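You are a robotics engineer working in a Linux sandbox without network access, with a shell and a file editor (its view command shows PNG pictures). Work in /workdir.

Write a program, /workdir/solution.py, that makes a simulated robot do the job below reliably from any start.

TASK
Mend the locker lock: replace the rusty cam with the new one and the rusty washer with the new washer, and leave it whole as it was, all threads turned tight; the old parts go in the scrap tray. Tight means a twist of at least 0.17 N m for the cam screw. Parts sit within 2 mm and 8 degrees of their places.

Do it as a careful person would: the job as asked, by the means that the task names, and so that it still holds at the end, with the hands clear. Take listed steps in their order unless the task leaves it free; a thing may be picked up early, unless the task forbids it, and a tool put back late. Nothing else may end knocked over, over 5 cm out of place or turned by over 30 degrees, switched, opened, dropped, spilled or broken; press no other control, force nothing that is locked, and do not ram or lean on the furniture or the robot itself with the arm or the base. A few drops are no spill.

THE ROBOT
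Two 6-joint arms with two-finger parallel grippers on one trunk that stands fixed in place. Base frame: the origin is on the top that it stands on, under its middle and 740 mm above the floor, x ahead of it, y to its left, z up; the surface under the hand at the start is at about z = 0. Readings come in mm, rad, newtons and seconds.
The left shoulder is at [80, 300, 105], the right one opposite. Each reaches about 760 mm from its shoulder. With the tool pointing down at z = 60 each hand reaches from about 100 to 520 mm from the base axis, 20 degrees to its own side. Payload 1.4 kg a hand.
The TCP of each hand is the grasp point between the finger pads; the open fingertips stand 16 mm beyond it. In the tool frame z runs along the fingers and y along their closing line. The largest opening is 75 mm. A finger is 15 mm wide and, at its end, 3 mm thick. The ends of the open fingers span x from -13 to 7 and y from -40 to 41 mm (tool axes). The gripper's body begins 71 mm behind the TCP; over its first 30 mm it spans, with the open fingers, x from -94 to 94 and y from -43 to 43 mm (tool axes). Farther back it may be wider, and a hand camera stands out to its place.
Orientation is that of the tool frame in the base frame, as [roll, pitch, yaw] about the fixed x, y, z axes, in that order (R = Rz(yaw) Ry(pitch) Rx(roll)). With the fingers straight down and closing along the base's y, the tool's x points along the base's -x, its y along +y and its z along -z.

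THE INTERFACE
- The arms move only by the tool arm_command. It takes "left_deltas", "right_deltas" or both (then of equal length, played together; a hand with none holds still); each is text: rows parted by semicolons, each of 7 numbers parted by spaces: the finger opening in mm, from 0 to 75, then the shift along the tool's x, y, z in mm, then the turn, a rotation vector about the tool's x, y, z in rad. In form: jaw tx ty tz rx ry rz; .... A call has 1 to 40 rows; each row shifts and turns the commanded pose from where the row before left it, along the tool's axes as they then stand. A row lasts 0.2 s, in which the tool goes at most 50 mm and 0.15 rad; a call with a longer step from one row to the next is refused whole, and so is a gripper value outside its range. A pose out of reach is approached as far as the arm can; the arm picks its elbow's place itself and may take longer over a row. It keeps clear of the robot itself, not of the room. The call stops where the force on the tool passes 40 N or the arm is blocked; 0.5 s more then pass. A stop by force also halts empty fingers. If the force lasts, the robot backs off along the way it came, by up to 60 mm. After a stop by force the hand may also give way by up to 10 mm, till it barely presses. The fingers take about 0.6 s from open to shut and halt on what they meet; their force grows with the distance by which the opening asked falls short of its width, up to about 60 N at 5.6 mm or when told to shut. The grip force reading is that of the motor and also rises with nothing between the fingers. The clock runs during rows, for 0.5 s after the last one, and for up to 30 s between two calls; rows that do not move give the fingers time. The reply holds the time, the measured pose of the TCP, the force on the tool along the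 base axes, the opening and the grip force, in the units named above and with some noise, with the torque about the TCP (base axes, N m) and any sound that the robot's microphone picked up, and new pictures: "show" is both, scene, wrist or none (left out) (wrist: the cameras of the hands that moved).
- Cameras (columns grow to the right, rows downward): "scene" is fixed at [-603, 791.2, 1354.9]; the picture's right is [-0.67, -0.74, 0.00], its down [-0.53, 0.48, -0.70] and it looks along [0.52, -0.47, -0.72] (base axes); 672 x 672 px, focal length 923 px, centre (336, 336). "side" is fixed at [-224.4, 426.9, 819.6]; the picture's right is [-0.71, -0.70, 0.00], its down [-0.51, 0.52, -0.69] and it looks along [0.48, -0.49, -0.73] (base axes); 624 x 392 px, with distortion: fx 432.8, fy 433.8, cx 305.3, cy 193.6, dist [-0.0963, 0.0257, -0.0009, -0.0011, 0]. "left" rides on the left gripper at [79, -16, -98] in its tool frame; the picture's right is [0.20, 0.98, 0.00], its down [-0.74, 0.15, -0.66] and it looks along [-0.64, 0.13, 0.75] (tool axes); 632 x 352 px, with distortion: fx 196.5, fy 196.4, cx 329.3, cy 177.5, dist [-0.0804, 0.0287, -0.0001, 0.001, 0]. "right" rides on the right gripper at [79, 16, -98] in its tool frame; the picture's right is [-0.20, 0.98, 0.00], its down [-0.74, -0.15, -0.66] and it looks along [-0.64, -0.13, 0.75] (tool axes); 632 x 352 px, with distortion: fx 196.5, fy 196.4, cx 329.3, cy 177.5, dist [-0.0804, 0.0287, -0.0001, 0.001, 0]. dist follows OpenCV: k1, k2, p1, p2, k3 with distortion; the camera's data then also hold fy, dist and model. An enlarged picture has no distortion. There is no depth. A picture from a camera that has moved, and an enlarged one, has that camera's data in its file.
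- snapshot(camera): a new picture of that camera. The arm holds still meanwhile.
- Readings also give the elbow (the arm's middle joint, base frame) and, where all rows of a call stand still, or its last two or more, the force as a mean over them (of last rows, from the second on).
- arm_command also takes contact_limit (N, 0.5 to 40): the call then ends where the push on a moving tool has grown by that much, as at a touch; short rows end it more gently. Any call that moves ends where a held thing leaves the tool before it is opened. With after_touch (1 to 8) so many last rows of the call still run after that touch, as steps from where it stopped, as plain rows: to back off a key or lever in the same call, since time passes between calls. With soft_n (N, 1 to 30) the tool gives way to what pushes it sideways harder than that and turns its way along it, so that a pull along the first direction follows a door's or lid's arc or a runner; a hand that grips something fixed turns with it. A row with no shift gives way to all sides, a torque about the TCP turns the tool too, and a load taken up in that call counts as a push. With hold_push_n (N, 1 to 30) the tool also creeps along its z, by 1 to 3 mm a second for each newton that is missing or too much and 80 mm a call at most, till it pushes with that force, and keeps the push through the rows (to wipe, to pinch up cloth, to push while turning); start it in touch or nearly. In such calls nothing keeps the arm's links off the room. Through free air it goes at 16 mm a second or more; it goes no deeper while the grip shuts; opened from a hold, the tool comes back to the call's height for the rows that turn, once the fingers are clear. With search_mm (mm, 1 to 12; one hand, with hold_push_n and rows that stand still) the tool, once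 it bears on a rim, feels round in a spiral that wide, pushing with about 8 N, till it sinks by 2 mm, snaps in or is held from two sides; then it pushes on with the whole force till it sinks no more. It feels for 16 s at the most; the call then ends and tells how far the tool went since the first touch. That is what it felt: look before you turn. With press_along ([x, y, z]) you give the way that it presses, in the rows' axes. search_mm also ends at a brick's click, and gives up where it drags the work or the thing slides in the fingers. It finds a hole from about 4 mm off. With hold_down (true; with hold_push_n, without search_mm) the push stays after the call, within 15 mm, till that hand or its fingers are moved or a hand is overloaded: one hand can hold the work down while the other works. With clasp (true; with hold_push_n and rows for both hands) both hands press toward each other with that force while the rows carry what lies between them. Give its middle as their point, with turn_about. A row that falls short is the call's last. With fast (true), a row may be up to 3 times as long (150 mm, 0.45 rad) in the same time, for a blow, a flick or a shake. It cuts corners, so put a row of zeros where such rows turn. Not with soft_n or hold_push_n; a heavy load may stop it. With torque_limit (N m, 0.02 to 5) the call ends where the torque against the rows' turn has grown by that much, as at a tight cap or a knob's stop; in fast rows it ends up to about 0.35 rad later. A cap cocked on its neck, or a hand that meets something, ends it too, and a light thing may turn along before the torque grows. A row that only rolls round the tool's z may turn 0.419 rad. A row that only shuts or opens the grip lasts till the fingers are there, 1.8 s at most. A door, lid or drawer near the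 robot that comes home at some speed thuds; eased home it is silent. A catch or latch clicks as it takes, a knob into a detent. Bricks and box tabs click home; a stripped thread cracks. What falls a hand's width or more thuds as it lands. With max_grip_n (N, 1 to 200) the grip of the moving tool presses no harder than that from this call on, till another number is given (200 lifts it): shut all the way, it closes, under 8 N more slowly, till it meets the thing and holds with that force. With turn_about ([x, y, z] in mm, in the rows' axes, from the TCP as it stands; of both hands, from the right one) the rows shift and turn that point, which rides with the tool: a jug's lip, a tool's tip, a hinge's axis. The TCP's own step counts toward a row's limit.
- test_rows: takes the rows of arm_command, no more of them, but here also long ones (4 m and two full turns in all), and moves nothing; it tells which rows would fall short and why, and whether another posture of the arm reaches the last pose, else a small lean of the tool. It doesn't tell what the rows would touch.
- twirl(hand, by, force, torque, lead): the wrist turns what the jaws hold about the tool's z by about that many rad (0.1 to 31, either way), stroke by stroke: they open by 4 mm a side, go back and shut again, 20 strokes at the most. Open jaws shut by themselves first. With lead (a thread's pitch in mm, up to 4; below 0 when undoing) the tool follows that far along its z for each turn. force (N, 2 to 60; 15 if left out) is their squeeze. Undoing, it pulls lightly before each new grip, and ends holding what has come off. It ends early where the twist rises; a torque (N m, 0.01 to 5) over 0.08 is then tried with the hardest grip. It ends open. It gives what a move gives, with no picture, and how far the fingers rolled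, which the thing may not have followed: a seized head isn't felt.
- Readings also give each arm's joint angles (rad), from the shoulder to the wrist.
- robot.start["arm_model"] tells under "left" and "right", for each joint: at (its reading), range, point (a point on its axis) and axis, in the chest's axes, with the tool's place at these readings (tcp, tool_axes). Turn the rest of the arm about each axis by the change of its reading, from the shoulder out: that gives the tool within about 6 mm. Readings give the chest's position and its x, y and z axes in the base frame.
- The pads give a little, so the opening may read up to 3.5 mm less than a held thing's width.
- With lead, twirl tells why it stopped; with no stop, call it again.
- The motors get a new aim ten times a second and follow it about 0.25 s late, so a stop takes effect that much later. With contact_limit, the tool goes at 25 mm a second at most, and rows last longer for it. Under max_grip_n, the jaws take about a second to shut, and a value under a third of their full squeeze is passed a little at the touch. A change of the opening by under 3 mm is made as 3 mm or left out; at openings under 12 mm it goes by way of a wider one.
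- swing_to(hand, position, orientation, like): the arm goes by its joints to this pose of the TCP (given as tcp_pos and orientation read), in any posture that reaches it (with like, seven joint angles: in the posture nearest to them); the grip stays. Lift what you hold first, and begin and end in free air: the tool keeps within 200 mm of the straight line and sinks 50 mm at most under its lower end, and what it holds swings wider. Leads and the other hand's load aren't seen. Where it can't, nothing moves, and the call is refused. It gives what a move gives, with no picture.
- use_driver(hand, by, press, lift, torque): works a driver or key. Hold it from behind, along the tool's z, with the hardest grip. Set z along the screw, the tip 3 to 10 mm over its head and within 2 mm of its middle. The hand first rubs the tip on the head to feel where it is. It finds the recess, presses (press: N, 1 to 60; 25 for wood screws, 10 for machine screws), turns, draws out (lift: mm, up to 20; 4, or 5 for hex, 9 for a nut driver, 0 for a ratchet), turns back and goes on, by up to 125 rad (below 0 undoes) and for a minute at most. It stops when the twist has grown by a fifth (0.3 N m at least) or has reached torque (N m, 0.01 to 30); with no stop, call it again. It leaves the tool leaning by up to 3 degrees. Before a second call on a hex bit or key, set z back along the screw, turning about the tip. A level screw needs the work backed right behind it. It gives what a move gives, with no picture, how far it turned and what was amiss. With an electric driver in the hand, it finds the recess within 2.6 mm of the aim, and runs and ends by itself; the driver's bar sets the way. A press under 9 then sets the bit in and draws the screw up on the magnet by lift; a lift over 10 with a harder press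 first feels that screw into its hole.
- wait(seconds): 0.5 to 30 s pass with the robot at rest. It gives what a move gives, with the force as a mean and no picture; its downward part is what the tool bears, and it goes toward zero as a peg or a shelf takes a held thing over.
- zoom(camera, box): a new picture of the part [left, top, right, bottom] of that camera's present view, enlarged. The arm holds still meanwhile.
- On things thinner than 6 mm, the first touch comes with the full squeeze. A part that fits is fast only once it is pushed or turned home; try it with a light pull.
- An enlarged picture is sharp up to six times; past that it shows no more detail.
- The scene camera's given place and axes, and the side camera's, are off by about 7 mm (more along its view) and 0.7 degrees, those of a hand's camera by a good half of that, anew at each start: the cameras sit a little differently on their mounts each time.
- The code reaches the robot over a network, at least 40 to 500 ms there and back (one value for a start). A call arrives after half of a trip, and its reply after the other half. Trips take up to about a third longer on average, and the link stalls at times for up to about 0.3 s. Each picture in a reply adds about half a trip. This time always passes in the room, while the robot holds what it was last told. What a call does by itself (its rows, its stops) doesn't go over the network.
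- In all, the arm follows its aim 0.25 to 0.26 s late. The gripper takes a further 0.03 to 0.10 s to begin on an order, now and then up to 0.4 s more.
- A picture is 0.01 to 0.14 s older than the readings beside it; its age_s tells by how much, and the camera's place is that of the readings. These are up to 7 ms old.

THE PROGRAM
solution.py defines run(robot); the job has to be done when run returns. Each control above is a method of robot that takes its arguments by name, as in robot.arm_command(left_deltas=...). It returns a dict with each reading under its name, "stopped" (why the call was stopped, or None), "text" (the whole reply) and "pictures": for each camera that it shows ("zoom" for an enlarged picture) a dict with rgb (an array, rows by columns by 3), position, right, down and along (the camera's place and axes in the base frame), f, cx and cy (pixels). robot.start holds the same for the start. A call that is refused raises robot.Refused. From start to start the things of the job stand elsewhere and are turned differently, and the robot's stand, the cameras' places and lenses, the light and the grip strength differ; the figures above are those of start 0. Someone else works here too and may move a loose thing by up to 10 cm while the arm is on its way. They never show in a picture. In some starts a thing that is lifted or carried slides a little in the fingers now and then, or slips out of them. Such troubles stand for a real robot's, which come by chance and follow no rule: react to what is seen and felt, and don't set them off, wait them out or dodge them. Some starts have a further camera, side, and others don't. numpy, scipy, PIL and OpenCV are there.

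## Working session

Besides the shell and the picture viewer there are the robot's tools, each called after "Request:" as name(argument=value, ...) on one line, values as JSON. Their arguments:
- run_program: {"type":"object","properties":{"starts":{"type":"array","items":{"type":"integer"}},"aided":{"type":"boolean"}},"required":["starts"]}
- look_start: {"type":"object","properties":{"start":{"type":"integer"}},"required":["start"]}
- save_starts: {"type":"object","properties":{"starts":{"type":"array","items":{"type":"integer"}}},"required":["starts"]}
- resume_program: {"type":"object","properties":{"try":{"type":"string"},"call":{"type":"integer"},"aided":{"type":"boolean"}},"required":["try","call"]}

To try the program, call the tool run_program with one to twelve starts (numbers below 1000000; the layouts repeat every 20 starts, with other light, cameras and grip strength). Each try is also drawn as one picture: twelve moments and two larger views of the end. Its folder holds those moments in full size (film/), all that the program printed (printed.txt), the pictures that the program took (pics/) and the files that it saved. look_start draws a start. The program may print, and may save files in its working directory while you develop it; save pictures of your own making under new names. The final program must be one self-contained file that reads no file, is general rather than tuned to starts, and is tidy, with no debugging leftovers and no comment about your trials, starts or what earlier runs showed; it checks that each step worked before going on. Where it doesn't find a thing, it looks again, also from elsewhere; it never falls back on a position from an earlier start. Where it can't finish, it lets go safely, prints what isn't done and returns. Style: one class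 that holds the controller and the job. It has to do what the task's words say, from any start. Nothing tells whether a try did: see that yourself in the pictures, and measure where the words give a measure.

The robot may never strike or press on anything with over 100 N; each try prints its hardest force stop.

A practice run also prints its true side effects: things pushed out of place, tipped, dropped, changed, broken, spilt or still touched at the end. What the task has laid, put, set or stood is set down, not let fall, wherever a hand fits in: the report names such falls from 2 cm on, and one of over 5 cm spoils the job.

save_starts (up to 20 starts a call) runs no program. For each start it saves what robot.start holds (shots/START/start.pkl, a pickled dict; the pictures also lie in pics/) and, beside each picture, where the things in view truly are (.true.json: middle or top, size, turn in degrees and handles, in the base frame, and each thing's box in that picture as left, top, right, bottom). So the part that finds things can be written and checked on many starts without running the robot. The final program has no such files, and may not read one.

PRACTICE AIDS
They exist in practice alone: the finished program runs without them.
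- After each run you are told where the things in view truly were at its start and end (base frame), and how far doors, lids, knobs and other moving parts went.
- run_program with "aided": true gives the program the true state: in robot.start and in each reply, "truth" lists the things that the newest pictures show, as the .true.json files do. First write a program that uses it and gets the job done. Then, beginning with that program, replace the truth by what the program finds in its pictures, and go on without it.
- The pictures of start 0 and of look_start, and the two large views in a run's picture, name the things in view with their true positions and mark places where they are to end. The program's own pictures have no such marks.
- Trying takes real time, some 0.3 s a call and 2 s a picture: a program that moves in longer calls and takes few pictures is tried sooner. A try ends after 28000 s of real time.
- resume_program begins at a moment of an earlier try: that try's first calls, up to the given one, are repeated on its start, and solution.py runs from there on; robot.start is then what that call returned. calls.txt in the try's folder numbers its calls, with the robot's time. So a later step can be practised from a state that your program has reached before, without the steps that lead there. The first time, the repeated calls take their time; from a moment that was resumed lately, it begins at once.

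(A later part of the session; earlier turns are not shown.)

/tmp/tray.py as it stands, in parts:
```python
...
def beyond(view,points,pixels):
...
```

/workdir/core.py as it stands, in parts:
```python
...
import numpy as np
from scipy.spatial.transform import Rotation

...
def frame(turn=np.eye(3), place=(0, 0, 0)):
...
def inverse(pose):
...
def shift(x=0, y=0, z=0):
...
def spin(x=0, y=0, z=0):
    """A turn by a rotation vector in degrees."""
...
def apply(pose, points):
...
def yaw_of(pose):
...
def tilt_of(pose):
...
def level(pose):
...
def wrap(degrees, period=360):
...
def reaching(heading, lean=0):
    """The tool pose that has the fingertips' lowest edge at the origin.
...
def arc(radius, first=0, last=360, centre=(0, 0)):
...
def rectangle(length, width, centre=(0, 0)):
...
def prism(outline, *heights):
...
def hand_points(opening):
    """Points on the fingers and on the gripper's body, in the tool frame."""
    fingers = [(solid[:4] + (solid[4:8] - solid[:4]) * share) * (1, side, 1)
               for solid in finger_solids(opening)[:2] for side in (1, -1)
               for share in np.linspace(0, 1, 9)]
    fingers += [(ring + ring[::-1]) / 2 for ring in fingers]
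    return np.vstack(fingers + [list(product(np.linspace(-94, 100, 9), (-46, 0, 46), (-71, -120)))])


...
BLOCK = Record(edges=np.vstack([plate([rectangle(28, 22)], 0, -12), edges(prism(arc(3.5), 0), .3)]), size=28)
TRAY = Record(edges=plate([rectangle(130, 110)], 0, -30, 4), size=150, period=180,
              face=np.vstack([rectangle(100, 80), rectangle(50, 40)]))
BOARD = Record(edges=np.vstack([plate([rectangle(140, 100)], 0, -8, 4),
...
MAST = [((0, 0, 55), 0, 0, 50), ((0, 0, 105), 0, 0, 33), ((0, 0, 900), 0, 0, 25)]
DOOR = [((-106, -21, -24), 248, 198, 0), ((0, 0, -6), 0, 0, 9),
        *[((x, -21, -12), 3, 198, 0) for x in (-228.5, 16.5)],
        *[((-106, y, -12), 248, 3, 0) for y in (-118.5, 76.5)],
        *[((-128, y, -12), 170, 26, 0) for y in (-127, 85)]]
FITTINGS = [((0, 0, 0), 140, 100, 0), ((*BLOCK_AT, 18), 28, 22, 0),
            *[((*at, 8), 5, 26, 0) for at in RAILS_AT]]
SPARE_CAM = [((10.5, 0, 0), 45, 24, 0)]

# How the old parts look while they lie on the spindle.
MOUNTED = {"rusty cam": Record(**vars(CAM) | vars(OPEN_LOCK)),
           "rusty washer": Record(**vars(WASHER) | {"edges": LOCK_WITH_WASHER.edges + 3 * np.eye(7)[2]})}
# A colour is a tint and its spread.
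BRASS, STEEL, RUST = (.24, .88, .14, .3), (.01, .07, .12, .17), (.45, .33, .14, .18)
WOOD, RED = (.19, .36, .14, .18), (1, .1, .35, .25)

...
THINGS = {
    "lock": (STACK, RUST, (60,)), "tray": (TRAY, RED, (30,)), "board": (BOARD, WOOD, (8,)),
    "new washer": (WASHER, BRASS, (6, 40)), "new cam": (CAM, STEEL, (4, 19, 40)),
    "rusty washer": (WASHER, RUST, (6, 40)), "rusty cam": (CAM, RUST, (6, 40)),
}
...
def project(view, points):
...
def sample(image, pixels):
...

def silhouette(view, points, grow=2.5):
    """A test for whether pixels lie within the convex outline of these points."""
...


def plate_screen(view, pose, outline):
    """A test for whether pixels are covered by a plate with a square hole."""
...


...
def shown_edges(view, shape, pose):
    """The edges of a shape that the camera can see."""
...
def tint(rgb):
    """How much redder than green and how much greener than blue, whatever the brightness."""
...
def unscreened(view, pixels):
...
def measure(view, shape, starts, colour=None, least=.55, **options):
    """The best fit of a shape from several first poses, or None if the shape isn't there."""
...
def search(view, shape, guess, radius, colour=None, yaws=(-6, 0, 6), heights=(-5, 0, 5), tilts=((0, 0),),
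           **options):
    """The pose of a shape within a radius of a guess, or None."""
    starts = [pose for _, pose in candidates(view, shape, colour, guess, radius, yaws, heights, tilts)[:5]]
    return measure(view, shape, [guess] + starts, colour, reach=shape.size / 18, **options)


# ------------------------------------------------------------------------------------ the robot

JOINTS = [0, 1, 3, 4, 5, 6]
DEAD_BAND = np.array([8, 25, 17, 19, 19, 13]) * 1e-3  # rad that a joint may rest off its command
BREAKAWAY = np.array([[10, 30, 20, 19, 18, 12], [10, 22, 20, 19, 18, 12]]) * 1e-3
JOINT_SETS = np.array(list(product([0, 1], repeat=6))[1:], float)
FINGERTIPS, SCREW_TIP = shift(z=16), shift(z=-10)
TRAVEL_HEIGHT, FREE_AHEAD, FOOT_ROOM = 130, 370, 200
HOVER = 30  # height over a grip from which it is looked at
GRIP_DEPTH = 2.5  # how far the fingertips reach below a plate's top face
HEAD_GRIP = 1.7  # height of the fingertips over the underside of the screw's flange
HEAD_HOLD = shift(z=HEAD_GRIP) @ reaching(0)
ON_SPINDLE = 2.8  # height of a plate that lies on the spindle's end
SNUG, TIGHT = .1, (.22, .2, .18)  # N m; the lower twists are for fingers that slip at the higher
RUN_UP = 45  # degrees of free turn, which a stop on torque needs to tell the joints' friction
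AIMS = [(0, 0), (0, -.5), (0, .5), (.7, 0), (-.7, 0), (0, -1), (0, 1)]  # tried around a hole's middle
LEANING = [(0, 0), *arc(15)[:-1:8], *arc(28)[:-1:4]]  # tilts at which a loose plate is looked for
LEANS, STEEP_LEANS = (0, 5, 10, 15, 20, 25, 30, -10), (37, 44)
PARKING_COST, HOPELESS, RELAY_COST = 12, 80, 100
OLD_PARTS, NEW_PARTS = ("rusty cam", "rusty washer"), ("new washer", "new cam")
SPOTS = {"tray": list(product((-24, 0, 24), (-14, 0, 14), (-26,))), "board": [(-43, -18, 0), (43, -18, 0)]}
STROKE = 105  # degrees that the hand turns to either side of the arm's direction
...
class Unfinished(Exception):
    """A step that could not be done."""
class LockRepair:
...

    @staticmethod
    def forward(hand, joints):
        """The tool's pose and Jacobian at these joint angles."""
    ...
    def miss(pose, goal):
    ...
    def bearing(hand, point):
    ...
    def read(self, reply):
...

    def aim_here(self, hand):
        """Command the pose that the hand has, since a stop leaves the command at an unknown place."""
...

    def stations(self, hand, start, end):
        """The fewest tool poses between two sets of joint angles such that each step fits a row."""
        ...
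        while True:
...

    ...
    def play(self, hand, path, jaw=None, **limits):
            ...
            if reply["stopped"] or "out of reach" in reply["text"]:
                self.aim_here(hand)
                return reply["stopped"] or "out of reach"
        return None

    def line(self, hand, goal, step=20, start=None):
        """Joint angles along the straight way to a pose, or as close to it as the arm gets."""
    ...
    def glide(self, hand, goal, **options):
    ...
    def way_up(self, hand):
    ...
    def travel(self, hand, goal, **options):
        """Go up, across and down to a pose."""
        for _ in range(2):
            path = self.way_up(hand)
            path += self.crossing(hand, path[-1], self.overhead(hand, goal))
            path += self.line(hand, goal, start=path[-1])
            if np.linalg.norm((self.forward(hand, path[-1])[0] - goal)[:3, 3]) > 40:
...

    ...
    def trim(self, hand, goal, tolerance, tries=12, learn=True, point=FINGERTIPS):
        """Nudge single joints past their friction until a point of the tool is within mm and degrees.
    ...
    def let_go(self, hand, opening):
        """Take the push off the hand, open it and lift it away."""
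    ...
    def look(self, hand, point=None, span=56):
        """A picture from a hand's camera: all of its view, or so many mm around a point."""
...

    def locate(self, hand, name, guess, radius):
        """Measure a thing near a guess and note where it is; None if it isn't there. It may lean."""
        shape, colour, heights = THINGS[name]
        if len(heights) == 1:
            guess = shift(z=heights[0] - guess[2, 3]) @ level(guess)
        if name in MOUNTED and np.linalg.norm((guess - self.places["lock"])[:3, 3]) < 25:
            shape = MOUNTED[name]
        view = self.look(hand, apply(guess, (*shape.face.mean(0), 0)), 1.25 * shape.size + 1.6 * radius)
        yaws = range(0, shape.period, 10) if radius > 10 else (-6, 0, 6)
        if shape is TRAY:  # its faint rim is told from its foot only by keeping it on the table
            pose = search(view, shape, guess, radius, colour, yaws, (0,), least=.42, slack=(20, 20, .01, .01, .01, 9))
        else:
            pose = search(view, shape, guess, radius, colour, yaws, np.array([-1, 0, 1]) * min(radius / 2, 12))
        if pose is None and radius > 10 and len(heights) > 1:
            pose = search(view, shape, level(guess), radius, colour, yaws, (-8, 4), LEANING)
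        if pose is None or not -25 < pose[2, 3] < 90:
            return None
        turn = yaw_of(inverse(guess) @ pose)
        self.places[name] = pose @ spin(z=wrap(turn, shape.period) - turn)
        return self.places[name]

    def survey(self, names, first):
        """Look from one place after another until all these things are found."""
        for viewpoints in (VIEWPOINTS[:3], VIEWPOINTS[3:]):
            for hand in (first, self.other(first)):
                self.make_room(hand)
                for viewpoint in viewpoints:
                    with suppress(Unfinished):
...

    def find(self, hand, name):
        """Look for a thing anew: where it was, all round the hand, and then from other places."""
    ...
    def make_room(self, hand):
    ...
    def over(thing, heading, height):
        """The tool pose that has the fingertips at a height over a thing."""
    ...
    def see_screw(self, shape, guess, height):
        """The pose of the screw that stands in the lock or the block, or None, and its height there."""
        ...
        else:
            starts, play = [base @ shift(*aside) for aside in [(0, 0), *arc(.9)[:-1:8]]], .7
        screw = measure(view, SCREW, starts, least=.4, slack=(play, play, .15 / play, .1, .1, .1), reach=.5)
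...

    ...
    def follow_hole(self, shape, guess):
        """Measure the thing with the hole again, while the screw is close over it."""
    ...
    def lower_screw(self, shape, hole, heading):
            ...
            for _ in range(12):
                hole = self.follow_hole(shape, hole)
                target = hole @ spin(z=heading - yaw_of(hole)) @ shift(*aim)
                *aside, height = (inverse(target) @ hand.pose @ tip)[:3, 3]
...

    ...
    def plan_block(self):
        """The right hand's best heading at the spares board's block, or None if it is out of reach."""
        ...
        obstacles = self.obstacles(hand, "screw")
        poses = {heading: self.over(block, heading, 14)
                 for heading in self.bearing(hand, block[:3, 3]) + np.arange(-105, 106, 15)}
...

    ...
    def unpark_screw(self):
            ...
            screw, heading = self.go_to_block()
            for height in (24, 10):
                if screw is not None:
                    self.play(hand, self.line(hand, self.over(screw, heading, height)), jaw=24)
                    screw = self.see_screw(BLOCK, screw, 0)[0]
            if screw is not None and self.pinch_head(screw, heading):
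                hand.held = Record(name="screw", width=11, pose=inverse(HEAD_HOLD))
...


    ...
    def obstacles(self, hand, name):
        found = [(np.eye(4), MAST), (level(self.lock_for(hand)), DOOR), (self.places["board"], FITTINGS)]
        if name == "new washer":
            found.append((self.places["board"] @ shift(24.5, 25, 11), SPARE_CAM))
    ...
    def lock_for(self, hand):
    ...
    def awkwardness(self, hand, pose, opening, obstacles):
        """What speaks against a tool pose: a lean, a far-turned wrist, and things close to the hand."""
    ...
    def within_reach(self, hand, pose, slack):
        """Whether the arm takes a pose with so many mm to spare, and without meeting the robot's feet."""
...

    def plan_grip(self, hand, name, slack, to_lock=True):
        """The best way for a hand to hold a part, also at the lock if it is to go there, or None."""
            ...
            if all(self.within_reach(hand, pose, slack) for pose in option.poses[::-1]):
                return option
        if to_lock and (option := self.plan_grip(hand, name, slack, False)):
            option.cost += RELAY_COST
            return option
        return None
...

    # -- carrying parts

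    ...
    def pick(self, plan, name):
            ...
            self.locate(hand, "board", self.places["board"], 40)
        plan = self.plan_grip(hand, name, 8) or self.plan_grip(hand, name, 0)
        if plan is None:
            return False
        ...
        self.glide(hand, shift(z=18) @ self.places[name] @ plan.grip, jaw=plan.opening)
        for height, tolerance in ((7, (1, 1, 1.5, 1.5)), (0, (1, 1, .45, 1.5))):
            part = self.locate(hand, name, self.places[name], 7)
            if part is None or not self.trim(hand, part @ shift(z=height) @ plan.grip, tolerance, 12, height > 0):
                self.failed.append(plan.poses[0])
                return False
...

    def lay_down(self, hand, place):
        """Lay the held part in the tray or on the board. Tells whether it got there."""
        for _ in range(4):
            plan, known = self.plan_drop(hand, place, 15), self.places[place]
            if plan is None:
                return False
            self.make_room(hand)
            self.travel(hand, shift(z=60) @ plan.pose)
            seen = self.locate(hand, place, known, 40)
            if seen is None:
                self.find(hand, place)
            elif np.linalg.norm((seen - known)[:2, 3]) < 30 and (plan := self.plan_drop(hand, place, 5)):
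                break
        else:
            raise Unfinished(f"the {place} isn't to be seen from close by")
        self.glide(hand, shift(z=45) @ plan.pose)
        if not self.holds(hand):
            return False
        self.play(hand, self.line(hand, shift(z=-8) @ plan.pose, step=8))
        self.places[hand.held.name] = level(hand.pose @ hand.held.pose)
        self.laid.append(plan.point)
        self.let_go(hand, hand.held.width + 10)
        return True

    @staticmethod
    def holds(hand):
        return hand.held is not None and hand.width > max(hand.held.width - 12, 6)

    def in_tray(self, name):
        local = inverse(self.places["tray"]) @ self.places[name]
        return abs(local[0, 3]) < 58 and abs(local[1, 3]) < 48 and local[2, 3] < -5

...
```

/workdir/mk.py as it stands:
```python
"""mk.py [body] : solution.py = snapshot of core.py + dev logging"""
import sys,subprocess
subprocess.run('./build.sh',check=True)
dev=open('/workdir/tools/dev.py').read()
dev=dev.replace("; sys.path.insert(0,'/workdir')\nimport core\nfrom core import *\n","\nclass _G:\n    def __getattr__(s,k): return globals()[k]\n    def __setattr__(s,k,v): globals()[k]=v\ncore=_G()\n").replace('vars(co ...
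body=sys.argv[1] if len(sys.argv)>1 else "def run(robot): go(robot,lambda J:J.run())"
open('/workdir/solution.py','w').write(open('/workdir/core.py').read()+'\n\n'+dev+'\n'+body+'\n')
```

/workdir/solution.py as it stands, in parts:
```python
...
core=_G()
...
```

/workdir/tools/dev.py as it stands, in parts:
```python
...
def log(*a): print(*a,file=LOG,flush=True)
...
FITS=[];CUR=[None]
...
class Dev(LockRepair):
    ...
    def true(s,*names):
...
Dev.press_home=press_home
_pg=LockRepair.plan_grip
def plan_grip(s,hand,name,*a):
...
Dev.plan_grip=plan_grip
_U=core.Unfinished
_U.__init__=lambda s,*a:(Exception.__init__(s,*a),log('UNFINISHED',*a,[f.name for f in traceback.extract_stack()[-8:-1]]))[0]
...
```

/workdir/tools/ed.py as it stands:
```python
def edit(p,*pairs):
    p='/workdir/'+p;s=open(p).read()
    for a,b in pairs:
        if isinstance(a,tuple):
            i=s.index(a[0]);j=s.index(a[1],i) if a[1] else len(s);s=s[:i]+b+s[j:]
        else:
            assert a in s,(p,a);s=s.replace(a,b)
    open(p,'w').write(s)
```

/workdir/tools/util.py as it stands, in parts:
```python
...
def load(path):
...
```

View /workdir/pics/a.png

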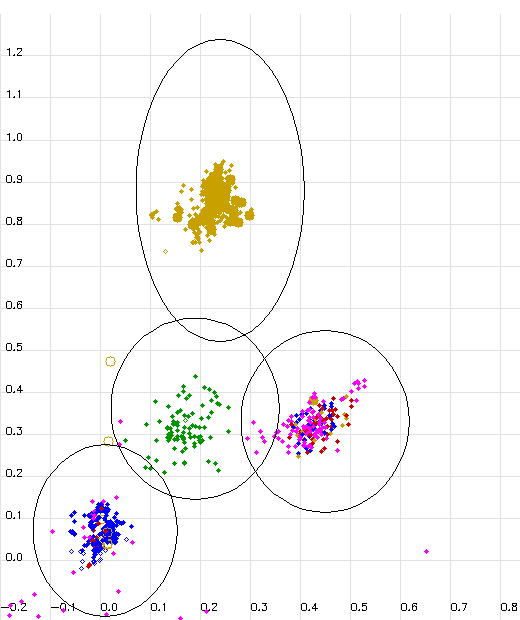

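```bash
cd /workdir; cat > /tmp/e1.py <<'EOF'
import sys; sys.path.insert(0,'/workdir/tools')
from ed import edit
edit('src/10_geometry.py',
("from scipy.spatial.transform import Rotation","from scipy.optimize import least_squares\nfrom scipy.spatial.transform import Rotation"))
edit('src/20_shapes.py',
("BRASS, STEEL, RUST = (.24, .88, .14, .3), (.01, .07, .12, .17), (.45, .33, .14, .18)\nWOOD, RED = (.19, .36, .14, .18), (1, .1, .35, .25)",
 "BRASS, STEEL, RUST = (.18, .78, .18, .27), (0, .07, .13, .17), (.43, .33, .16, .18)\nWOOD, RED = (.17, .33, .15, .18), (1, .1, .35, .25)"),
('''    """Points on the fingers and on the gripper's body, in the tool frame."""''','''    """Points on the fingers, the gripper's body and the camera's line of sight, in the tool frame."""'''),
("    return np.vstack(fingers + [list(product(np.linspace(-94, 100, 9), (-46, 0, 46), (-71, -120)))])",
 "    body = list(product(np.linspace(-94, 100, 9), (-46, 0, 46), (-71, -120)))\n    return np.vstack([*fingers, body, np.linspace((16, 0, 0), (50, 0, -50), 6)])"),
("""              face=np.vstack([rectangle(100, 80), rectangle(50, 40)]))""",
 """              face=np.vstack([rectangle(100, 80), rectangle(50, 40)]), hull=prism(rectangle(130, 110), 0, -30))"""),
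("SPARE_CAM = [((10.5, 0, 0), 45, 24, 0)]",
 "SPARE_CAM = [((10.5, 0, 0), 45, 24, 0)]\nTRAY_WALLS = [*[((x, 0, 0), 3, 110, 0) for x in (-63.5, 63.5)], *[((0, y, 0), 130, 3, 0) for y in (-53.5, 53.5)]]"),
)
edit('src/30_vision.py',
(("def silhouette(","def plate_screen"),'''def beyond(view, points, pixels):
    """How far pixels lie outside the convex outline of these points."""
    corners = project(view, points)
    hull = corners[cv2.convexHull(corners.astype(np.float32), returnPoints=False)[:, 0]]
    sides = np.roll(hull, -1, 0) - hull
    normals = sides[:, ::-1] * (1, -1) / (np.linalg.norm(sides, axis=1)[:, None] + 1e-9)
    return (pixels @ normals.T - (hull * normals).sum(1)).max(-1)


def silhouette(view, points, grow=2.5):
    """A test for whether pixels are covered by the convex body of these points."""
    return lambda pixels: beyond(view, points, pixels) < grow


'''),
("    return measure(view, shape, [guess] + starts, colour, reach=shape.size / 18, **options)\n",
'''    return measure(view, shape, [guess] + starts, colour, reach=shape.size / 18, **options)


def search_red(view, shape, guess):
    """The level pose near a guess in which a shape best covers what is red in the picture, or None."""
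    pixels = np.mgrid[4:view.image.shape[1]:10, 4:view.image.shape[0]:10].reshape(2, -1).T.astype(float)
    pixels = pixels[unscreened(view, pixels)]
    red = np.clip((tint(sample(view.image, pixels))[:, 0] - .5) / .25, 0, 1)

    def placed(change):
        return guess @ shift(*change[:3]) @ spin(z=change[3])

    def cover(change):
        return .5 - .5 * np.tanh(beyond(view, apply(placed(change), shape.hull), pixels) / 10)

    def misfit(change):
        return np.r_[(cover(change) - red) * (1 + red) / 2, change / (60, 60, 12, 180)]

    best = min((least_squares(misfit, [0, 0, 0, yaw], max_nfev=20) for yaw in (-45, 0, 45, 90)),
               key=lambda each: each.cost).x
    shared, either = np.minimum(cover(best), red).sum(), np.maximum(cover(best), red).sum()
    return placed(best) if shared > max(40, either / 2) else None
'''))
edit('src/50_controller.py',
("GRIP_DEPTH = 2.5  #","GRIP_DEPTH = 3  #"),
("list(product((-24, 0, 24), (-14, 0, 14), (-26,)))","list(product((-20, 0, 20), (-10, 0, 10), (-26,)))"),
(("    def aim_here(self","    def stations"),'''    def aim_here(self):
        """Command the poses that the hands have, since a stop leaves both commands at unknown places."""
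        for hand in self.hands:
            hand.aim, hand.command = hand.joints, hand.pose
            angles = Rotation.from_matrix(hand.pose[:3, :3]).as_euler("xyz")
            with suppress(self.robot.Refused):
                self.read(self.robot.swing_to(hand=hand.name, position=hand.pose[:3, 3].tolist(),
                                              orientation=angles.tolist(),
                                              like=np.insert(hand.joints, 2, 0).tolist()))

'''),
("                self.aim_here(hand)\n","                self.aim_here()\n"),
('''        for _ in range(2):
            path = self.way_up(hand)''','''        for _ in range(2):
            if np.linalg.norm((hand.pose - hand.command)[:3, 3]) > 30:
                self.aim_here()
            path = self.way_up(hand)'''),
)
edit('src/60_sight.py',
(("    def locate(self","    def survey"),'''    def locate(self, hand, name, guess, radius):
        """Measure a thing near a guess and note where it is; None if it isn't there. It may lean."""
        shape, colour, heights = THINGS[name]
        if len(heights) == 1:
            guess = shift(z=heights[0] - guess[2, 3]) @ level(guess)
        view = self.look(hand, apply(guess, (*shape.face.mean(0), 0)), 1.25 * shape.size + 1.6 * radius)
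        yaws = range(0, shape.period, 10) if radius > 10 else (-6, 0, 6)
        span, overlook = min(radius / 2, 12), apply(inverse(guess), view.pose[:3, 3])[2]
        steps = np.linspace(-span, span, 3 + 2 * int(9 * span / max(overlook, 30)))
        pose = None
        if name in MOUNTED and self.on_lock(guess):
            pose = search(view, MOUNTED[name], guess, radius, colour, yaws, steps)
        if pose is None:
            pose = search_red(view, shape, guess) if colour is RED else search(
                view, shape, guess, radius, colour, yaws, steps)
        if pose is None and radius > 10 and len(heights) > 1:
            pose = search(view, shape, level(guess), radius, colour, yaws, (-8, 4), LEANING)
        if pose is None or not -25 < pose[2, 3] < 90:
            return None
        turn = yaw_of(inverse(guess) @ pose)
        self.places[name] = pose @ spin(z=wrap(turn, shape.period) - turn)
        return self.places[name]

    def on_lock(self, pose):
        return np.linalg.norm((pose - self.places["lock"])[:3, 3]) < 25

'''))
edit('src/70_screw.py',
("[(0, 0), *arc(.9)[:-1:8]]], .7","[(0, 0), *arc(.7)[:-1:8], *arc(1.4)[:-1:6]]], .7"),
("""                hole = self.follow_hole(shape, hole)
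""","""                if not self.holds(hand):
                    return False
                hole = self.follow_hole(shape, hole)
"""),
("self.over(block, heading, 14)","self.over(block, heading, HEAD_GRIP)"),
("""            for height in (24, 10):
                if screw is not None:
                    self.play(hand, self.line(hand, self.over(screw, heading, height)), jaw=24)
                    screw = self.see_screw(BLOCK, screw, 0)[0]
""","""            self.glide(hand, self.over(screw, heading, 32), jaw=24)
            for height in (20, 9):
                if screw is not None:
                    self.trim(hand, self.over(screw, heading, height), (1.5, 1.5, 1.5, 2), 5)
                    screw = self.see_screw(BLOCK, screw, 0)[0]
"""))
edit('src/75_parts.py',
("""        found = [(np.eye(4), MAST), (level(self.lock_for(hand)), DOOR), (self.places["board"], FITTINGS)]
""","""        found = [(np.eye(4), MAST), (level(self.lock_for(hand)), DOOR), (self.places["board"], FITTINGS),
                 (self.places["tray"], TRAY_WALLS)]
"""),
(("    def plan_grip(self","    # -- carrying parts"),'''    def best(self, options, slacks):
        """The cheapest option whose poses are all within its hand's reach, or None."""
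        options = sorted(options, key=lambda each: each.cost)
        for slack, option in product(slacks, options):
            if all(self.within_reach(option.hand, pose, slack) for pose in option.poses[::-1]):
                return option
        return None

    def grips(self, hand, name, toll=0):
        """The ways for a hand to take a part. A new part that can't be fitted so must be taken twice."""
        shape, part, obstacles = THINGS[name][0], self.places[name], self.obstacles(hand, name)
        seats = [self.lock_for(hand) @ spin(z=yaw) for yaw in range(0, 360, shape.period)]
        mounted, new = self.on_lock(part), name in NEW_PARTS
        depth = GRIP_DEPTH + 2 * (mounted and name == "rusty washer")
        for (heading, offset, width, cost), lean in product(shape.grips, LEANS + STEEP_LEANS * (not mounted)):
            grip = shift(offset, 0, -depth) @ reaching(heading, lean)
            pose = part @ grip
            more, play = min((self.awkwardness(hand, pose, width + play, obstacles) + 14 / play, play)
                             for play in (14, 7))
            cost += more + mounted * (lean / 9) ** 2
            cost += sum(5 * np.exp(-np.linalg.norm(self.miss(pose, other)[3:]) / .4) for other in self.failed)
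            option = partial(Record, hand=hand, grip=grip, width=width, opening=width + play)
            if cost < HOPELESS:
                yield option(cost=toll + cost + RELAY_COST * new, poses=[pose])
            if cost < HOPELESS and new and lean in LEANS:
                costs = [self.awkwardness(hand, seat @ grip, width, ()) + (lean / 9) ** 2 for seat in seats]
                yield option(cost=toll + cost + min(costs), poses=[pose, seats[np.argmin(costs)] @ grip])

    def drops(self, hand, place, middle=(0, 0, 16)):
        """The ways to lay a part, whose middle is given in the tool frame, in the tray or on the board."""
        obstacles = [(inverse(shift(*top)), np.zeros(2), radius) for top, _, _, radius in MAST]
        taken = self.laid + [self.places[name][:3, 3] for name in NEW_PARTS]
        for spot, turn, lean in product(SPOTS[place], (-80, -40, 0, 40, 80), LEANS):
            point = apply(self.places[place], spot)
            pose = shift(*point) @ reaching(self.bearing(hand, point) + turn, lean)
            pose = shift(*(point - apply(pose, middle))[:2]) @ pose
            crowded = sum(8 * np.exp(-np.linalg.norm((point - other)[:2]) / 30) for other in taken)
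            yield Record(cost=self.awkwardness(hand, pose, 40, obstacles) + crowded + abs(spot[1]) / 12,
                         hand=hand, poses=[pose], point=point)

    def choose_grip(self, name):
        """The best grip of either hand. The right one may have to put the screw away, which counts."""
        options = []
        for hand in self.hands:
            if hand.held and self.plan_block() is None:
                continue
            toll = PARKING_COST * bool(hand.held)
            if name in NEW_PARTS:
                toll += PARKING_COST * (hand.lock is None)
            else:
                drop = self.best(self.drops(hand, "tray"), (15,))
                toll += RELAY_COST if drop is None else drop.cost
            options += self.grips(hand, name, toll)
        direct = [option for option in options if option.cost < RELAY_COST]
        plan = self.best(direct, (15, 4)) or self.best(options, (15, 4))
        if plan is None:
            raise Unfinished(f"the {name} is out of reach")
        return plan

'''),
("        plan = self.plan_grip(hand, name, 8) or self.plan_grip(hand, name, 0)\n",
 "        plan = self.best(self.grips(hand, name), (min(8, plan.slack), 0))\n"),
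("""        for height, tolerance in ((7, (1, 1, 1.5, 1.5)), (0, (1, 1, .45, 1.5))):
            part = self.locate(hand, name, self.places[name], 7)
            if part is None or not self.trim(hand, part @ shift(z=height) @ plan.grip, tolerance, 12, height > 0):
""","""        for height, play, tries in ((7, 1.5, 12), (.8, .7, 8), (0, .45, 4)):
            part = self.locate(hand, name, self.places[name], 7)
            if part is None or not self.trim(hand, part @ shift(z=height) @ plan.grip, (1, 1, play, 1.5), tries,
                                             learn=height > 1):
"""),
(("    def lay_down(self","    @staticmethod\n    def holds"),'''    def lay_down(self, hand, place):
        """Lay the held part in the tray or on the board. Tells whether it got there."""
        middle = apply(hand.held.pose, (*THINGS[hand.held.name][0].face.mean(0), 0))
        for _ in range(4):
            plan, known = self.best(self.drops(hand, place, middle), (15, 4)), self.places[place]
            if plan is None:
                return False
            self.make_room(hand)
            self.travel(hand, shift(z=70) @ plan.poses[0])
            seen = self.locate(hand, place, known, 40)
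            if seen is None:
                self.find(hand, place)
            elif np.linalg.norm((seen - known)[:2, 3]) < 40:
                plan = self.best(self.drops(hand, place, middle), (5, 0)) or plan
                break
        else:
            raise Unfinished(f"the {place} isn't to be seen from close by")
        self.glide(hand, shift(z=62) @ plan.poses[0])
        if not self.holds(hand):
            return False
        self.play(hand, self.line(hand, shift(z=-8) @ plan.poses[0], step=8))
        name, arrived = hand.held.name, self.holds(hand)
        self.places[name] = level(hand.pose @ hand.held.pose)
        self.laid.append(plan.point)
        self.let_go(hand, hand.held.width + 10)
        return arrived

'''),
("abs(local[0, 3]) < 58 and abs(local[1, 3]) < 48 and local[2, 3] < -5","abs(local[0, 3]) < 62 and abs(local[1, 3]) < 52 and local[2, 3] < -5"),
("""                return option
        return None

    def grips""","""                return Record(**vars(option), slack=slack)
        return None

    def grips"""),
)
EOF
python3 /tmp/e1.py; ./build.sh; cat > /tmp/plan.py <<'EOF'
import sys,json,pickle,time; sys.path[:0]=['/workdir','/workdir/tools']
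from core import *
from multiprocessing import Pool
def one(s):
    L={}
    for c in ('scene','side','left','right'):
        try:
            for t in json.load(open(f'/workdir/shots/{s}/pics/000_{c}.true.json'))['things']: L[t['name']]=t
        except FileNotFoundError: pass
    n=[0]
    def tr(**k): n[0]+=1;return {'text':'ok'}
    J=LockRepair(Record(start=pickle.load(open(f'/workdir/shots/{s}/start.pkl','rb')),test_rows=tr))
    P=lambda n,dy,z:shift(*L[n]['centre'][:2],z)@spin(z=L[n]['yaw']+dy)
    lock=shift(*(L['cam screw']['centre'][:2] if 'cam screw' in L else (300,-90)),60)@spin(z=90)
    J.places={'lock':lock,'rusty cam':lock,'rusty washer':lock@shift(z=-3),'tray':P('red scrap tray',0,30),'board':P('spares board',180,8),'new cam':P('new cam',180,19)@shift(-10.5),'new washer':P('new washer',0,L['new washer']['centre'][2]+1.5)}
    if s==7: J.places['new washer']=shift(*J.places['new washer'][:3,3])@spin(y=-17)
    o=f'{s:2d}';t=time.process_time();J.right.held=True;J.right.lock=lock
    for nm in ('rusty cam','rusty washer','new washer','new cam'):
        p=J.choose_grip(nm)
        o+=f" | {p.hand.name[0]}{p.cost:4.0f} h{wrap(yaw_of(p.grip)+180)%360:3.0f} l{tilt_of(p.grip):2.0f}{'n' if p.opening-p.width<9 else ' '} s{p.slack:2d}"
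        if p.hand is J.right: J.right.held=None
        p.hand.lock=lock
    hb=J.plan_block()
    return o+f' {time.process_time()-t:.0f}s n{n[0]} block {hb and round(hb)}'
if __name__=='__main__':
    for o in Pool(2).map(one,range(20)): print(o)
EOF
python3 /tmp/plan.py
```

```text
 0 | l  10 h180 l15  s15 | l  10 h180 l15  s15 | l  11 h  0 l15  s15 | l  17 h180 l15  s15 7s n2 block 61
 1 | l  10 h180 l15  s15 | l  10 h180 l15  s15 | l  17 h255 l15  s15 | l  17 h180 l15  s15 7s n0 block 5
 2 | r  21 h  0 l 0  s15 | r   9 h  0 l 0  s15 | r   2 h270 l 0  s15 | r  10 h  0 l 0  s15 5s n1 block 81
 3 | l   7 h180 l10  s15 | l   7 h180 l10  s15 | l   7 h 60 l10  s15 | l  13 h270 l 5  s15 3s n0 block None
 4 | r  18 h  0 l 0  s15 | r   7 h  0 l 0  s15 | r   4 h150 l 0  s15 | r  10 h  0 l 0  s15 4s n2 block 87
 5 | r  18 h  0 l 0  s15 | r   7 h  0 l 0  s15 | r  20 h 90 l 0  s15 | r  10 h  0 l 0  s15 4s n1 block 116
 6 | r  19 h  0 l 0  s15 | r   7 h  0 l 0  s15 | r  35 h225 l 5n s15 | r  11 h  0 l 0  s15 4s n2 block 118
 7 | l  10 h180 l15  s15 | l  10 h180 l15  s15 | l  88 h180 l30  s15 | l  17 h180 l15  s15 7s n7 block 83
 8 | l  14 h180 l20  s15 | l  13 h195 l15  s15 | r  18 h 60 l 0  s15 | r  10 h  0 l 0  s15 7s n5 block 69
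 9 | l  10 h180 l15  s15 | l  10 h180 l15  s15 | l  12 h 30 l15  s15 | l  17 h180 l15  s15 7s n1 block -44
10 | l   7 h180 l10  s15 | l   7 h180 l10  s15 | l   7 h180 l10  s15 | l  12 h180 l10  s15 7s n1 block 163
11 | l  10 h180 l15  s15 | l  10 h180 l15  s15 | l  27 h210 l15  s15 | l  17 h180 l15  s15 7s n7 block 111
12 | l  10 h180 l15  s15 | l  10 h180 l15  s15 | l  13 h 75 l15  s15 | l  17 h180 l15  s15 7s n1 block -32
13 | r  18 h  0 l 0  s15 | r   6 h  0 l 0  s15 | r  26 h 15 l10n s15 | r  10 h  0 l 0  s15 4s n7 block 145
14 | l  10 h180 l15  s15 | l  10 h180 l15  s15 | l  18 h180 l15  s15 | l  17 h180 l15  s15 7s n7 block 66
15 | r  18 h  0 l 0  s15 | r   6 h  0 l 0  s15 | r   6 h210 l 0  s15 | r  10 h  0 l 0  s15 4s n2 block 97
16 | r  19 h  0 l 0  s15 | r   7 h  0 l 0  s15 | r  11 h 60 l 0n s15 | r  10 h  0 l 0  s15 4s n2 block 73
17 | l   7 h180 l10  s15 | l   7 h180 l10  s15 | l  22 h120 l10  s15 | l  12 h270 l 5  s15 7s n0 block 169
18 | l  20 h180 l25  s15 | l  17 h195 l20  s15 | r  30 h 45 l 0  s15 | r   9 h  0 l 0  s15 8s n2 block 60
19 | l  10 h180 l15  s15 | l  10 h180 l15  s15 | r  38 h225 l 0  s15 | r   9 h  0 l 0  s15 6s n1 block 123
```

```bash
cd /workdir; python3 - <<'EOF'
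import sys; sys.path.insert(0,'/workdir/tools')
from ed import edit
edit('src/75_parts.py',("mounted * (lean / 9) ** 2","mounted * (lean / 7.5) ** 2"))
edit('tools/dev.py',(("_pg=LockRepair.plan_grip","_U=core.Unfinished"),'''def best(s,options,slacks):
    p=LockRepair.best(s,options,slacks)
    if p is None or hasattr(p,'grip'): log(s.robot.n,'  plan',p and f"{p.hand.name} cost {p.cost:.1f} h{wrap(yaw_of(p.grip)+180)%360:.0f} l{tilt_of(p.grip):.0f} open {p.opening} slack {p.slack}")
    return p
Dev.best=best
_sr=core.search_red
def search_red(view,shape,guess):
    r=_sr(view,shape,guess);log(view.n,'  red',None if r is None else (r[:3,3].round(1),round(yaw_of(r))))
    p=guess if r is None else r;FITS.append((view.n,'TRAY',view.pose,p,apply(p,shown_edges(view,shape,p)[:,:3]),r is not None));return r
core.search_red=search_red
'''))
EOF
python3 mk.py; cat > tools/sum.sh <<'EOF'
#!/bin/bash
# sum.sh RUN : one block per start with marks and troubles
for d in /workdir/runs/$1_start*; do echo "== ${d##*start}: $(tail -1 $d/printed.txt | cut -c1-150) [$(tail -1 $d/calls.txt)]"
grep -a "MARK" $d/log.txt | awk '{printf "%s:%s ", $3,$1}' | sed 's/scrap_rusty_/r/g; s/fit_new_new_/n/g; s/_screw//g; s/get_ready/rdy/; s/start_thread/thr/'; echo
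grep -a "UNFIN\|STOP\|SOUND\|> False\|regain\|survey" $d/log.txt | grep -av "torque" | cut -c1-110 | head -${2:-8}; done
EOF
chmod +x tools/sum.sh
```

```text
(no output)
```

Request:
run_program(starts=[63,67,73,76,78,66,68,79])

```text
start 63: the program ran to its end; ended at 847 s after 499 calls; force stops 0; side effects: none; picture: runs/049_start63/film.png
truly, at the start (base frame, mm): new washer middle [187.0, 101.0, 2.0], turned -68.0 degrees; new cam middle [268.0, 174.0, 18.0], turned -98.0 degrees; cam screw middle [300.0, -40.0, 57.0], turned -90.0 degrees; rusty cam middle [300.0, -29.0, 58.0], turned -90.0 degrees; rusty washer middle [300.0, -40.0, 55.0], turned -90.0 degrees; scrap tray top [301.0, 326.0, 4.0], turned -69.0 degrees; red scrap tray middle [301.0, 326.0, 15.0], turned -69.0 degrees; leaflet middle [574.0, -256.0, 133.0], turned -97.0 degrees; spares board middle [288.0, 137.0, 10.0], turned -98.0 degrees; cross screwdriver middle [383.0, 75.0, 15.0], turned -89.0 degrees
truly, at the end (base frame, mm): new washer middle [300.0, -40.0, 55.0], turned -86.0 degrees; new cam middle [299.0, -30.0, 58.0], turned -87.0 degrees; cam screw middle [300.0, -40.0, 57.0], turned 71.0 degrees; rusty cam middle [288.0, 348.0, 6.0], turned 11.0 degrees; rusty washer middle [314.0, 312.0, 6.0], turned 3.0 degrees; scrap tray top [301.0, 326.0, 4.0], turned -69.0 degrees; red scrap tray middle [301.0, 326.0, 15.0], turned -69.0 degrees; leaflet middle [574.0, -256.0, 133.0], turned -97.0 degrees; spares board middle [288.0, 137.0, 10.0], turned -98.0 degrees; cross screwdriver middle [383.0, 75.0, 15.0], turned -89.0 degrees
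Done: the lock is mended and the old parts are in the tray.

start 67: the program ran to its end; ended at 1196 s after 1039 calls; force stops 0; side effects: none; picture: runs/049_start67/film.png
truly, at the start (base frame, mm): new washer middle [89.0, -18.0, 6.0], turned 128.0 degrees; new cam middle [141.0, 71.0, 18.0], turned -99.0 degrees; rusty cam middle [300.0, -79.0, 58.0], turned -90.0 degrees; scrap tray top [304.0, 294.0, 4.0], turned -64.0 degrees; red scrap tray middle [304.0, 294.0, 15.0], turned -64.0 degrees; leaflet middle [575.0, -173.0, 133.0], turned -84.0 degrees; cross screwdriver middle [349.0, 16.0, 15.0], turned -98.0 degrees; spares board middle [160.0, 33.0, 10.0], turned -99.0 degrees
truly, at the end (base frame, mm): new washer middle [300.0, -90.0, 56.0], turned -90.0 degrees; new cam middle [299.0, -80.0, 59.0], turned -89.0 degrees; cam screw middle [300.0, -90.0, 63.0], turned 81.0 degrees; rusty cam middle [294.0, 318.0, 6.0], turned -2.0 degrees; rusty washer middle [317.0, 279.0, 6.0], turned -9.0 degrees; scrap tray top [304.0, 294.0, 4.0], turned -64.0 degrees; red scrap tray middle [304.0, 294.0, 15.0], turned -64.0 degrees; leaflet middle [575.0, -173.0, 133.0], turned -84.0 degrees; cross screwdriver middle [349.0, 16.0, 15.0], turned -98.0 degrees; spares board middle [156.0, 32.0, 10.0], turned -99.0 degrees
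Stopped, as the screw has left the fingers. Not done: put the screw back and tighten it; check the lock.

start 73: the program ran to its end; ended at 640 s after 496 calls; force stops 0; side effects: none; picture: runs/049_start73/film.png
truly, at the start (base frame, mm): new washer middle [170.0, -255.0, 2.0], turned 65.0 degrees; new cam middle [184.0, -113.0, 18.0], turned -127.0 degrees; cam screw middle [300.0, -190.0, 57.0], turned -90.0 degrees; rusty cam middle [300.0, -179.0, 58.0], turned -90.0 degrees; rusty washer middle [300.0, -190.0, 55.0], turned -90.0 degrees; scrap tray top [174.0, 87.0, 4.0], turned -71.0 degrees; leaflet middle [569.0, -174.0, 133.0], turned -89.0 degrees; spares board middle [183.0, -156.0, 10.0], turned -127.0 degrees; cross screwdriver middle [323.0, -44.0, 15.0], turned -86.0 degrees; red scrap tray middle [174.0, 87.0, 15.0], turned -71.0 degrees
truly, at the end (base frame, mm): new washer middle [300.0, -190.0, 56.0], turned 91.0 degrees; new cam middle [299.0, -180.0, 59.0], turned -86.0 degrees; cam screw middle [207.0, -176.0, 18.0], turned 38.0 degrees; rusty cam middle [178.0, 74.0, 6.0], turned -107.0 degrees; rusty washer middle [164.0, 103.0, 7.0], turned -17.0 degrees; scrap tray top [174.0, 87.0, 4.0], turned -71.0 degrees; leaflet middle [569.0, -174.0, 133.0], turned -89.0 degrees; spares board middle [183.0, -156.0, 10.0], turned -127.0 degrees; red scrap tray middle [174.0, 87.0, 15.0], turned -71.0 degrees; cross screwdriver middle [323.0, -44.0, 15.0], turned -86.0 degrees
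Stopped, as the screw can't be taken from the block. Not done: put the screw back and tighten it; check the lock.

start 76: the program ran to its end; ended at 785 s after 417 calls; force stops 0; side effects: none; picture: runs/049_start76/film.png
truly, at the start (base frame, mm): new washer middle [129.0, 21.0, 2.0], turned 78.0 degrees; new cam middle [169.0, -2.0, 18.0], turned -108.0 degrees; cam screw middle [300.0, -190.0, 57.0], turned -90.0 degrees; rusty cam middle [300.0, -179.0, 58.0], turned -90.0 degrees; rusty washer middle [300.0, -190.0, 55.0], turned -90.0 degrees; scrap tray top [235.0, 169.0, 4.0], turned -108.0 degrees; leaflet middle [578.0, -400.0, 133.0], turned -81.0 degrees; red scrap tray middle [235.0, 169.0, 15.0], turned -108.0 degrees; cross screwdriver middle [397.0, 5.0, 15.0], turned -59.0 degrees; spares board middle [182.0, -42.0, 10.0], turned -108.0 degrees
truly, at the end (base frame, mm): new washer middle [300.0, -190.0, 55.0], turned 1.0 degrees; new cam middle [300.0, -180.0, 58.0], turned -89.0 degrees; cam screw middle [300.0, -190.0, 57.0], turned -41.0 degrees; rusty cam middle [228.0, 148.0, 6.0], turned -109.0 degrees; rusty washer middle [232.0, 161.0, 9.0], turned -110.0 degrees; scrap tray top [238.0, 168.0, 4.0], turned -108.0 degrees; leaflet middle [578.0, -400.0, 133.0], turned -81.0 degrees; red scrap tray middle [238.0, 168.0, 15.0], turned -108.0 degrees; cross screwdriver middle [397.0, 5.0, 15.0], turned -59.0 degrees; spares board middle [182.0, -44.0, 10.0], turned -108.0 degrees
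Done: the lock is mended and the old parts are in the tray.

start 78: the program ran to its end; ended at 31 s after 22 calls; force stops 0; side effects: none; picture: runs/049_start78/film.png
truly, at the start (base frame, mm): new washer middle [174.0, -43.0, 10.0], turned 72.0 degrees; new cam middle [195.0, 55.0, 18.0], turned -121.0 degrees; cam screw middle [300.0, -140.0, 57.0], turned -90.0 degrees; rusty cam middle [300.0, -129.0, 58.0], turned -90.0 degrees; rusty washer middle [300.0, -140.0, 55.0], turned -90.0 degrees; scrap tray top [355.0, 243.0, 4.0], turned -67.0 degrees; red scrap tray middle [355.0, 243.0, 15.0], turned -67.0 degrees; leaflet middle [587.0, -223.0, 133.0], turned -93.0 degrees; cross screwdriver middle [415.0, -31.0, 15.0], turned -86.0 degrees; spares board middle [199.0, 12.0, 10.0], turned -121.0 degrees
truly, at the end (base frame, mm): new washer middle [174.0, -43.0, 10.0], turned 72.0 degrees; new cam middle [195.0, 55.0, 18.0], turned -121.0 degrees; cam screw middle [300.0, -140.0, 57.0], turned -90.0 degrees; rusty cam middle [300.0, -129.0, 58.0], turned -90.0 degrees; rusty washer middle [300.0, -140.0, 55.0], turned -90.0 degrees; scrap tray top [355.0, 243.0, 4.0], turned -67.0 degrees; red scrap tray middle [355.0, 243.0, 15.0], turned -67.0 degrees; leaflet middle [587.0, -223.0, 133.0], turned -93.0 degrees; cross screwdriver middle [415.0, -31.0, 15.0], turned -86.0 degrees; spares board middle [199.0, 12.0, 10.0], turned -121.0 degrees
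Stopped, as the lock isn't to be seen from close by. Not done: find the parts; take the screw out; scrap the rusty cam; scrap the rusty washer; fit the new washer; fit the new cam; put the screw back and tighten it; check the lock.

start 66: the program ran to its end; ended at 861 s after 477 calls; force stops 0; side effects: none; picture: runs/049_start66/film.png
truly, at the start (base frame, mm): new washer middle [198.0, -160.0, 8.0], turned -116.0 degrees; new cam middle [133.0, -71.0, 18.0], turned -60.0 degrees; cam screw middle [300.0, -190.0, 57.0], turned -90.0 degrees; rusty cam middle [300.0, -179.0, 58.0], turned -90.0 degrees; rusty washer middle [300.0, -190.0, 55.0], turned -90.0 degrees; scrap tray top [216.0, 159.0, 4.0], turned -103.0 degrees; leaflet middle [567.0, -186.0, 133.0], turned -89.0 degrees; red scrap tray middle [216.0, 159.0, 15.0], turned -103.0 degrees; cross screwdriver middle [320.0, -43.0, 15.0], turned -69.0 degrees; spares board middle [172.0, -89.0, 10.0], turned -60.0 degrees
truly, at the end (base frame, mm): new washer middle [300.0, -190.0, 55.0], turned 179.0 degrees; new cam middle [301.0, -179.0, 58.0], turned -94.0 degrees; cam screw middle [300.0, -190.0, 57.0], turned 67.0 degrees; rusty cam middle [212.0, 159.0, 6.0], turned -110.0 degrees; rusty washer middle [210.0, 134.0, 8.0], turned -22.0 degrees; scrap tray top [216.0, 159.0, 4.0], turned -103.0 degrees; leaflet middle [567.0, -186.0, 133.0], turned -89.0 degrees; red scrap tray middle [216.0, 159.0, 15.0], turned -103.0 degrees; spares board middle [172.0, -89.0, 10.0], turned -60.0 degrees; cross screwdriver middle [320.0, -43.0, 15.0], turned -69.0 degrees
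Done: the lock is mended and the old parts are in the tray.

start 68: the program ran to its end; ended at 879 s after 472 calls; force stops 0; side effects: none; picture: runs/049_start68/film.png
truly, at the start (base frame, mm): new washer middle [238.0, -83.0, 2.0], turned -9.0 degrees; new cam middle [122.0, 30.0, 18.0], turned -108.0 degrees; cam screw middle [250.0, -140.0, 57.0], turned -90.0 degrees; rusty cam middle [250.0, -129.0, 58.0], turned -90.0 degrees; rusty washer middle [250.0, -140.0, 55.0], turned -90.0 degrees; scrap tray top [359.0, 221.0, 4.0], turned -103.0 degrees; red scrap tray middle [359.0, 221.0, 15.0], turned -103.0 degrees; leaflet middle [532.0, -248.0, 133.0], turned -94.0 degrees; cross screwdriver middle [339.0, 24.0, 15.0], turned -69.0 degrees; spares board middle [135.0, -10.0, 10.0], turned -108.0 degrees
truly, at the end (base frame, mm): new washer middle [250.0, -140.0, 55.0], turned -88.0 degrees; new cam middle [250.0, -130.0, 58.0], turned -89.0 degrees; cam screw middle [250.0, -140.0, 57.0], turned 62.0 degrees; rusty cam middle [361.0, 244.0, 6.0], turned -7.0 degrees; rusty washer middle [358.0, 202.0, 6.0], turned -31.0 degrees; scrap tray top [359.0, 221.0, 4.0], turned -103.0 degrees; red scrap tray middle [359.0, 221.0, 15.0], turned -103.0 degrees; leaflet middle [532.0, -248.0, 133.0], turned -94.0 degrees; cross screwdriver middle [339.0, 24.0, 15.0], turned -69.0 degrees
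Done: the lock is mended and the old parts are in the tray.

start 79: the program ran to its end; ended at 786 s after 518 calls; force stops 0; side effects: none; picture: runs/049_start79/film.png
truly, at the start (base frame, mm): new washer middle [194.0, -96.0, 2.0], turned -67.0 degrees; new cam middle [183.0, 70.0, 18.0], turned -58.0 degrees; cam screw middle [300.0, -90.0, 57.0], turned -90.0 degrees; rusty cam middle [300.0, -79.0, 58.0], turned -90.0 degrees; rusty washer middle [300.0, -90.0, 55.0], turned -90.0 degrees; scrap tray top [273.0, 267.0, 4.0], turned -101.0 degrees; red scrap tray middle [273.0, 267.0, 15.0], turned -101.0 degrees; leaflet middle [594.0, -134.0, 133.0], turned -99.0 degrees; cross screwdriver middle [343.0, 36.0, 15.0], turned -94.0 degrees; spares board middle [223.0, 54.0, 10.0], turned -58.0 degrees
truly, at the end (base frame, mm): new washer middle [300.0, -90.0, 56.0], turned -178.0 degrees; new cam middle [183.0, 70.0, 18.0], turned -58.0 degrees; cam screw middle [367.0, -241.0, 39.0], turned -81.0 degrees; rusty cam middle [275.0, 302.0, 6.0], turned -90.0 degrees; rusty washer middle [273.0, 262.0, 6.0], turned -40.0 degrees; scrap tray top [275.0, 277.0, 4.0], turned -100.0 degrees; red scrap tray middle [275.0, 277.0, 15.0], turned -100.0 degrees; leaflet middle [594.0, -134.0, 133.0], turned -99.0 degrees; cross screwdriver middle [343.0, 36.0, 15.0], turned -94.0 degrees; spares board middle [223.0, 54.0, 10.0], turned -58.0 degrees
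Stopped, as the screw has left the fingers. Not done: fit the new cam; put the screw back and tighten it; check the lock.
```

```bash
cd /workdir; tools/sum.sh 049 10
```

```text
== 63: Done: the lock is mended and the old parts are in the tray. [499 847.3 s arm_command]
rdy:37 unscrew:141 rcam:173 rwasher:197 nwasher:251 ncam:363 thr:390 
23 survey ['.', 'right'] ->  w 60.0 60.0 t 26.4
268 pick ['.', 'new cam'] -> False w 38.2 9.2 t 447.1
293 pick ['.', 'new cam'] -> False w 60.2 9.0 t 477.4
== 66: Done: the lock is mended and the old parts are in the tray. [477 861.0 s arm_command]
rdy:30 unscrew:136 park:158 rcam:183 rwasher:208 nwasher:300 ncam:338 unpark:353 thr:374 
226 pick ['.', 'new washer'] -> False w 60.0 46.4 t 414.2
246 pick ['.', 'new washer'] -> False w 60.0 39.4 t 440.0
== 67: Stopped, as the screw has left the fingers. Not done: put the screw back and tighten it; check the lock. [1039 1195.7 s arm_command]
rdy:38 unscrew:137 rcam:169 rwasher:194 nwasher:374 ncam:720 
26 survey ['.', 'right'] ->  w 60.0 60.0 t 32.1
207 pick ['.', 'new washer'] -> False w 46.1 9.6 t 408.4
237 pick ['.', 'new washer'] -> False w 46.1 9.6 t 422.5
269 pick ['.', 'new washer'] -> False w 46.1 9.6 t 443.1
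303 SOUND left hand out of reach, approached as far as the arm can: row 1 (row 1: the arm would meet the robot
312 seat ['left'] -> False w 30.4 9.6 t 476.5
324 regain ['left', 'new washer'] ->  w 60.6 9.6 t 495.5
642 seat ['left'] -> False w 22.6 9.6 t 806.4
654 regain ['left', 'new cam'] ->  w 59.7 9.6 t 822.8
855 lower_screw ['.', '.', np.float64(146.03)] -> False w 35.4 9.3 t 1010.6
== 68: Done: the lock is mended and the old parts are in the tray. [472 879.0 s arm_command]
rdy:28 unscrew:140 rcam:165 rwasher:198 park:231 nwasher:291 ncam:344 unpark:358 thr:377 
236 pick ['.', 'new washer'] -> False w 41.4 45.9 t 438.4
294 pick ['.', 'new cam'] -> False w 59.6 44.4 t 522.0
== 73: Stopped, as the screw can't be taken from the block. Not done: put the screw back and tighten it; check the lock. [496 640.0 s arm_command]
rdy:30 unscrew:146 park:171 rcam:199 rwasher:232 nwasher:376 ncam:435 
UNFINISHED the screw can't be taken from the block ['run', 'go', '<lambda>', 'run', 'put_screw_back', 'f', 'un
== 76: Done: the lock is mended and the old parts are in the tray. [417 784.5 s arm_command]
rdy:26 unscrew:133 park:151 rcam:176 rwasher:203 nwasher:242 ncam:285 unpark:298 thr:319 
== 78: Stopped, as the lock isn't to be seen from close by. Not done: find the parts; take the screw out; scrap the rusty cam; scrap the rusty washer; fit th [22 31.0 s arm_command]

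UNFINISHED the lock isn't to be seen from close by ['go', '<lambda>', 'run', 'f', 'get_ready', 'f', 'map_lock'
== 79: Stopped, as the screw has left the fingers. Not done: fit the new cam; put the screw back and tighten it; check the lock. [518 786.0 s arm_command]
rdy:29 unscrew:121 rcam:196 rwasher:223 nwasher:467 
140 pick ['.', 'rusty cam'] -> False w 38.0 8.8 t 293.0
146 pick ['.', 'rusty cam'] -> False w 38.0 8.8 t 305.6
152 pick ['.', 'rusty cam'] -> False w 38.0 8.8 t 321.4
158 pick ['.', 'rusty cam'] -> False w 60.1 8.8 t 336.0
166 survey ['.', 'left'] ->  w 60.1 8.8 t 350.1
484 pick ['.', 'new cam'] -> False w 38.5 9.1 t 727.9
503 pick ['.', 'new cam'] -> False w 38.5 9.1 t 752.6
507 STOP stopped in row 12 (right hand): the held thing left the tool; the commanded pose is now the measured 
513 lower_screw ['.', '.', np.float64(121.91)] -> False w 38.5 0.0 t 774.9
UNFINISHED the screw has left the fingers ['<lambda>', 'run', 'f', 'fit_new', 'fetch', 'f', 'park_screw']
```

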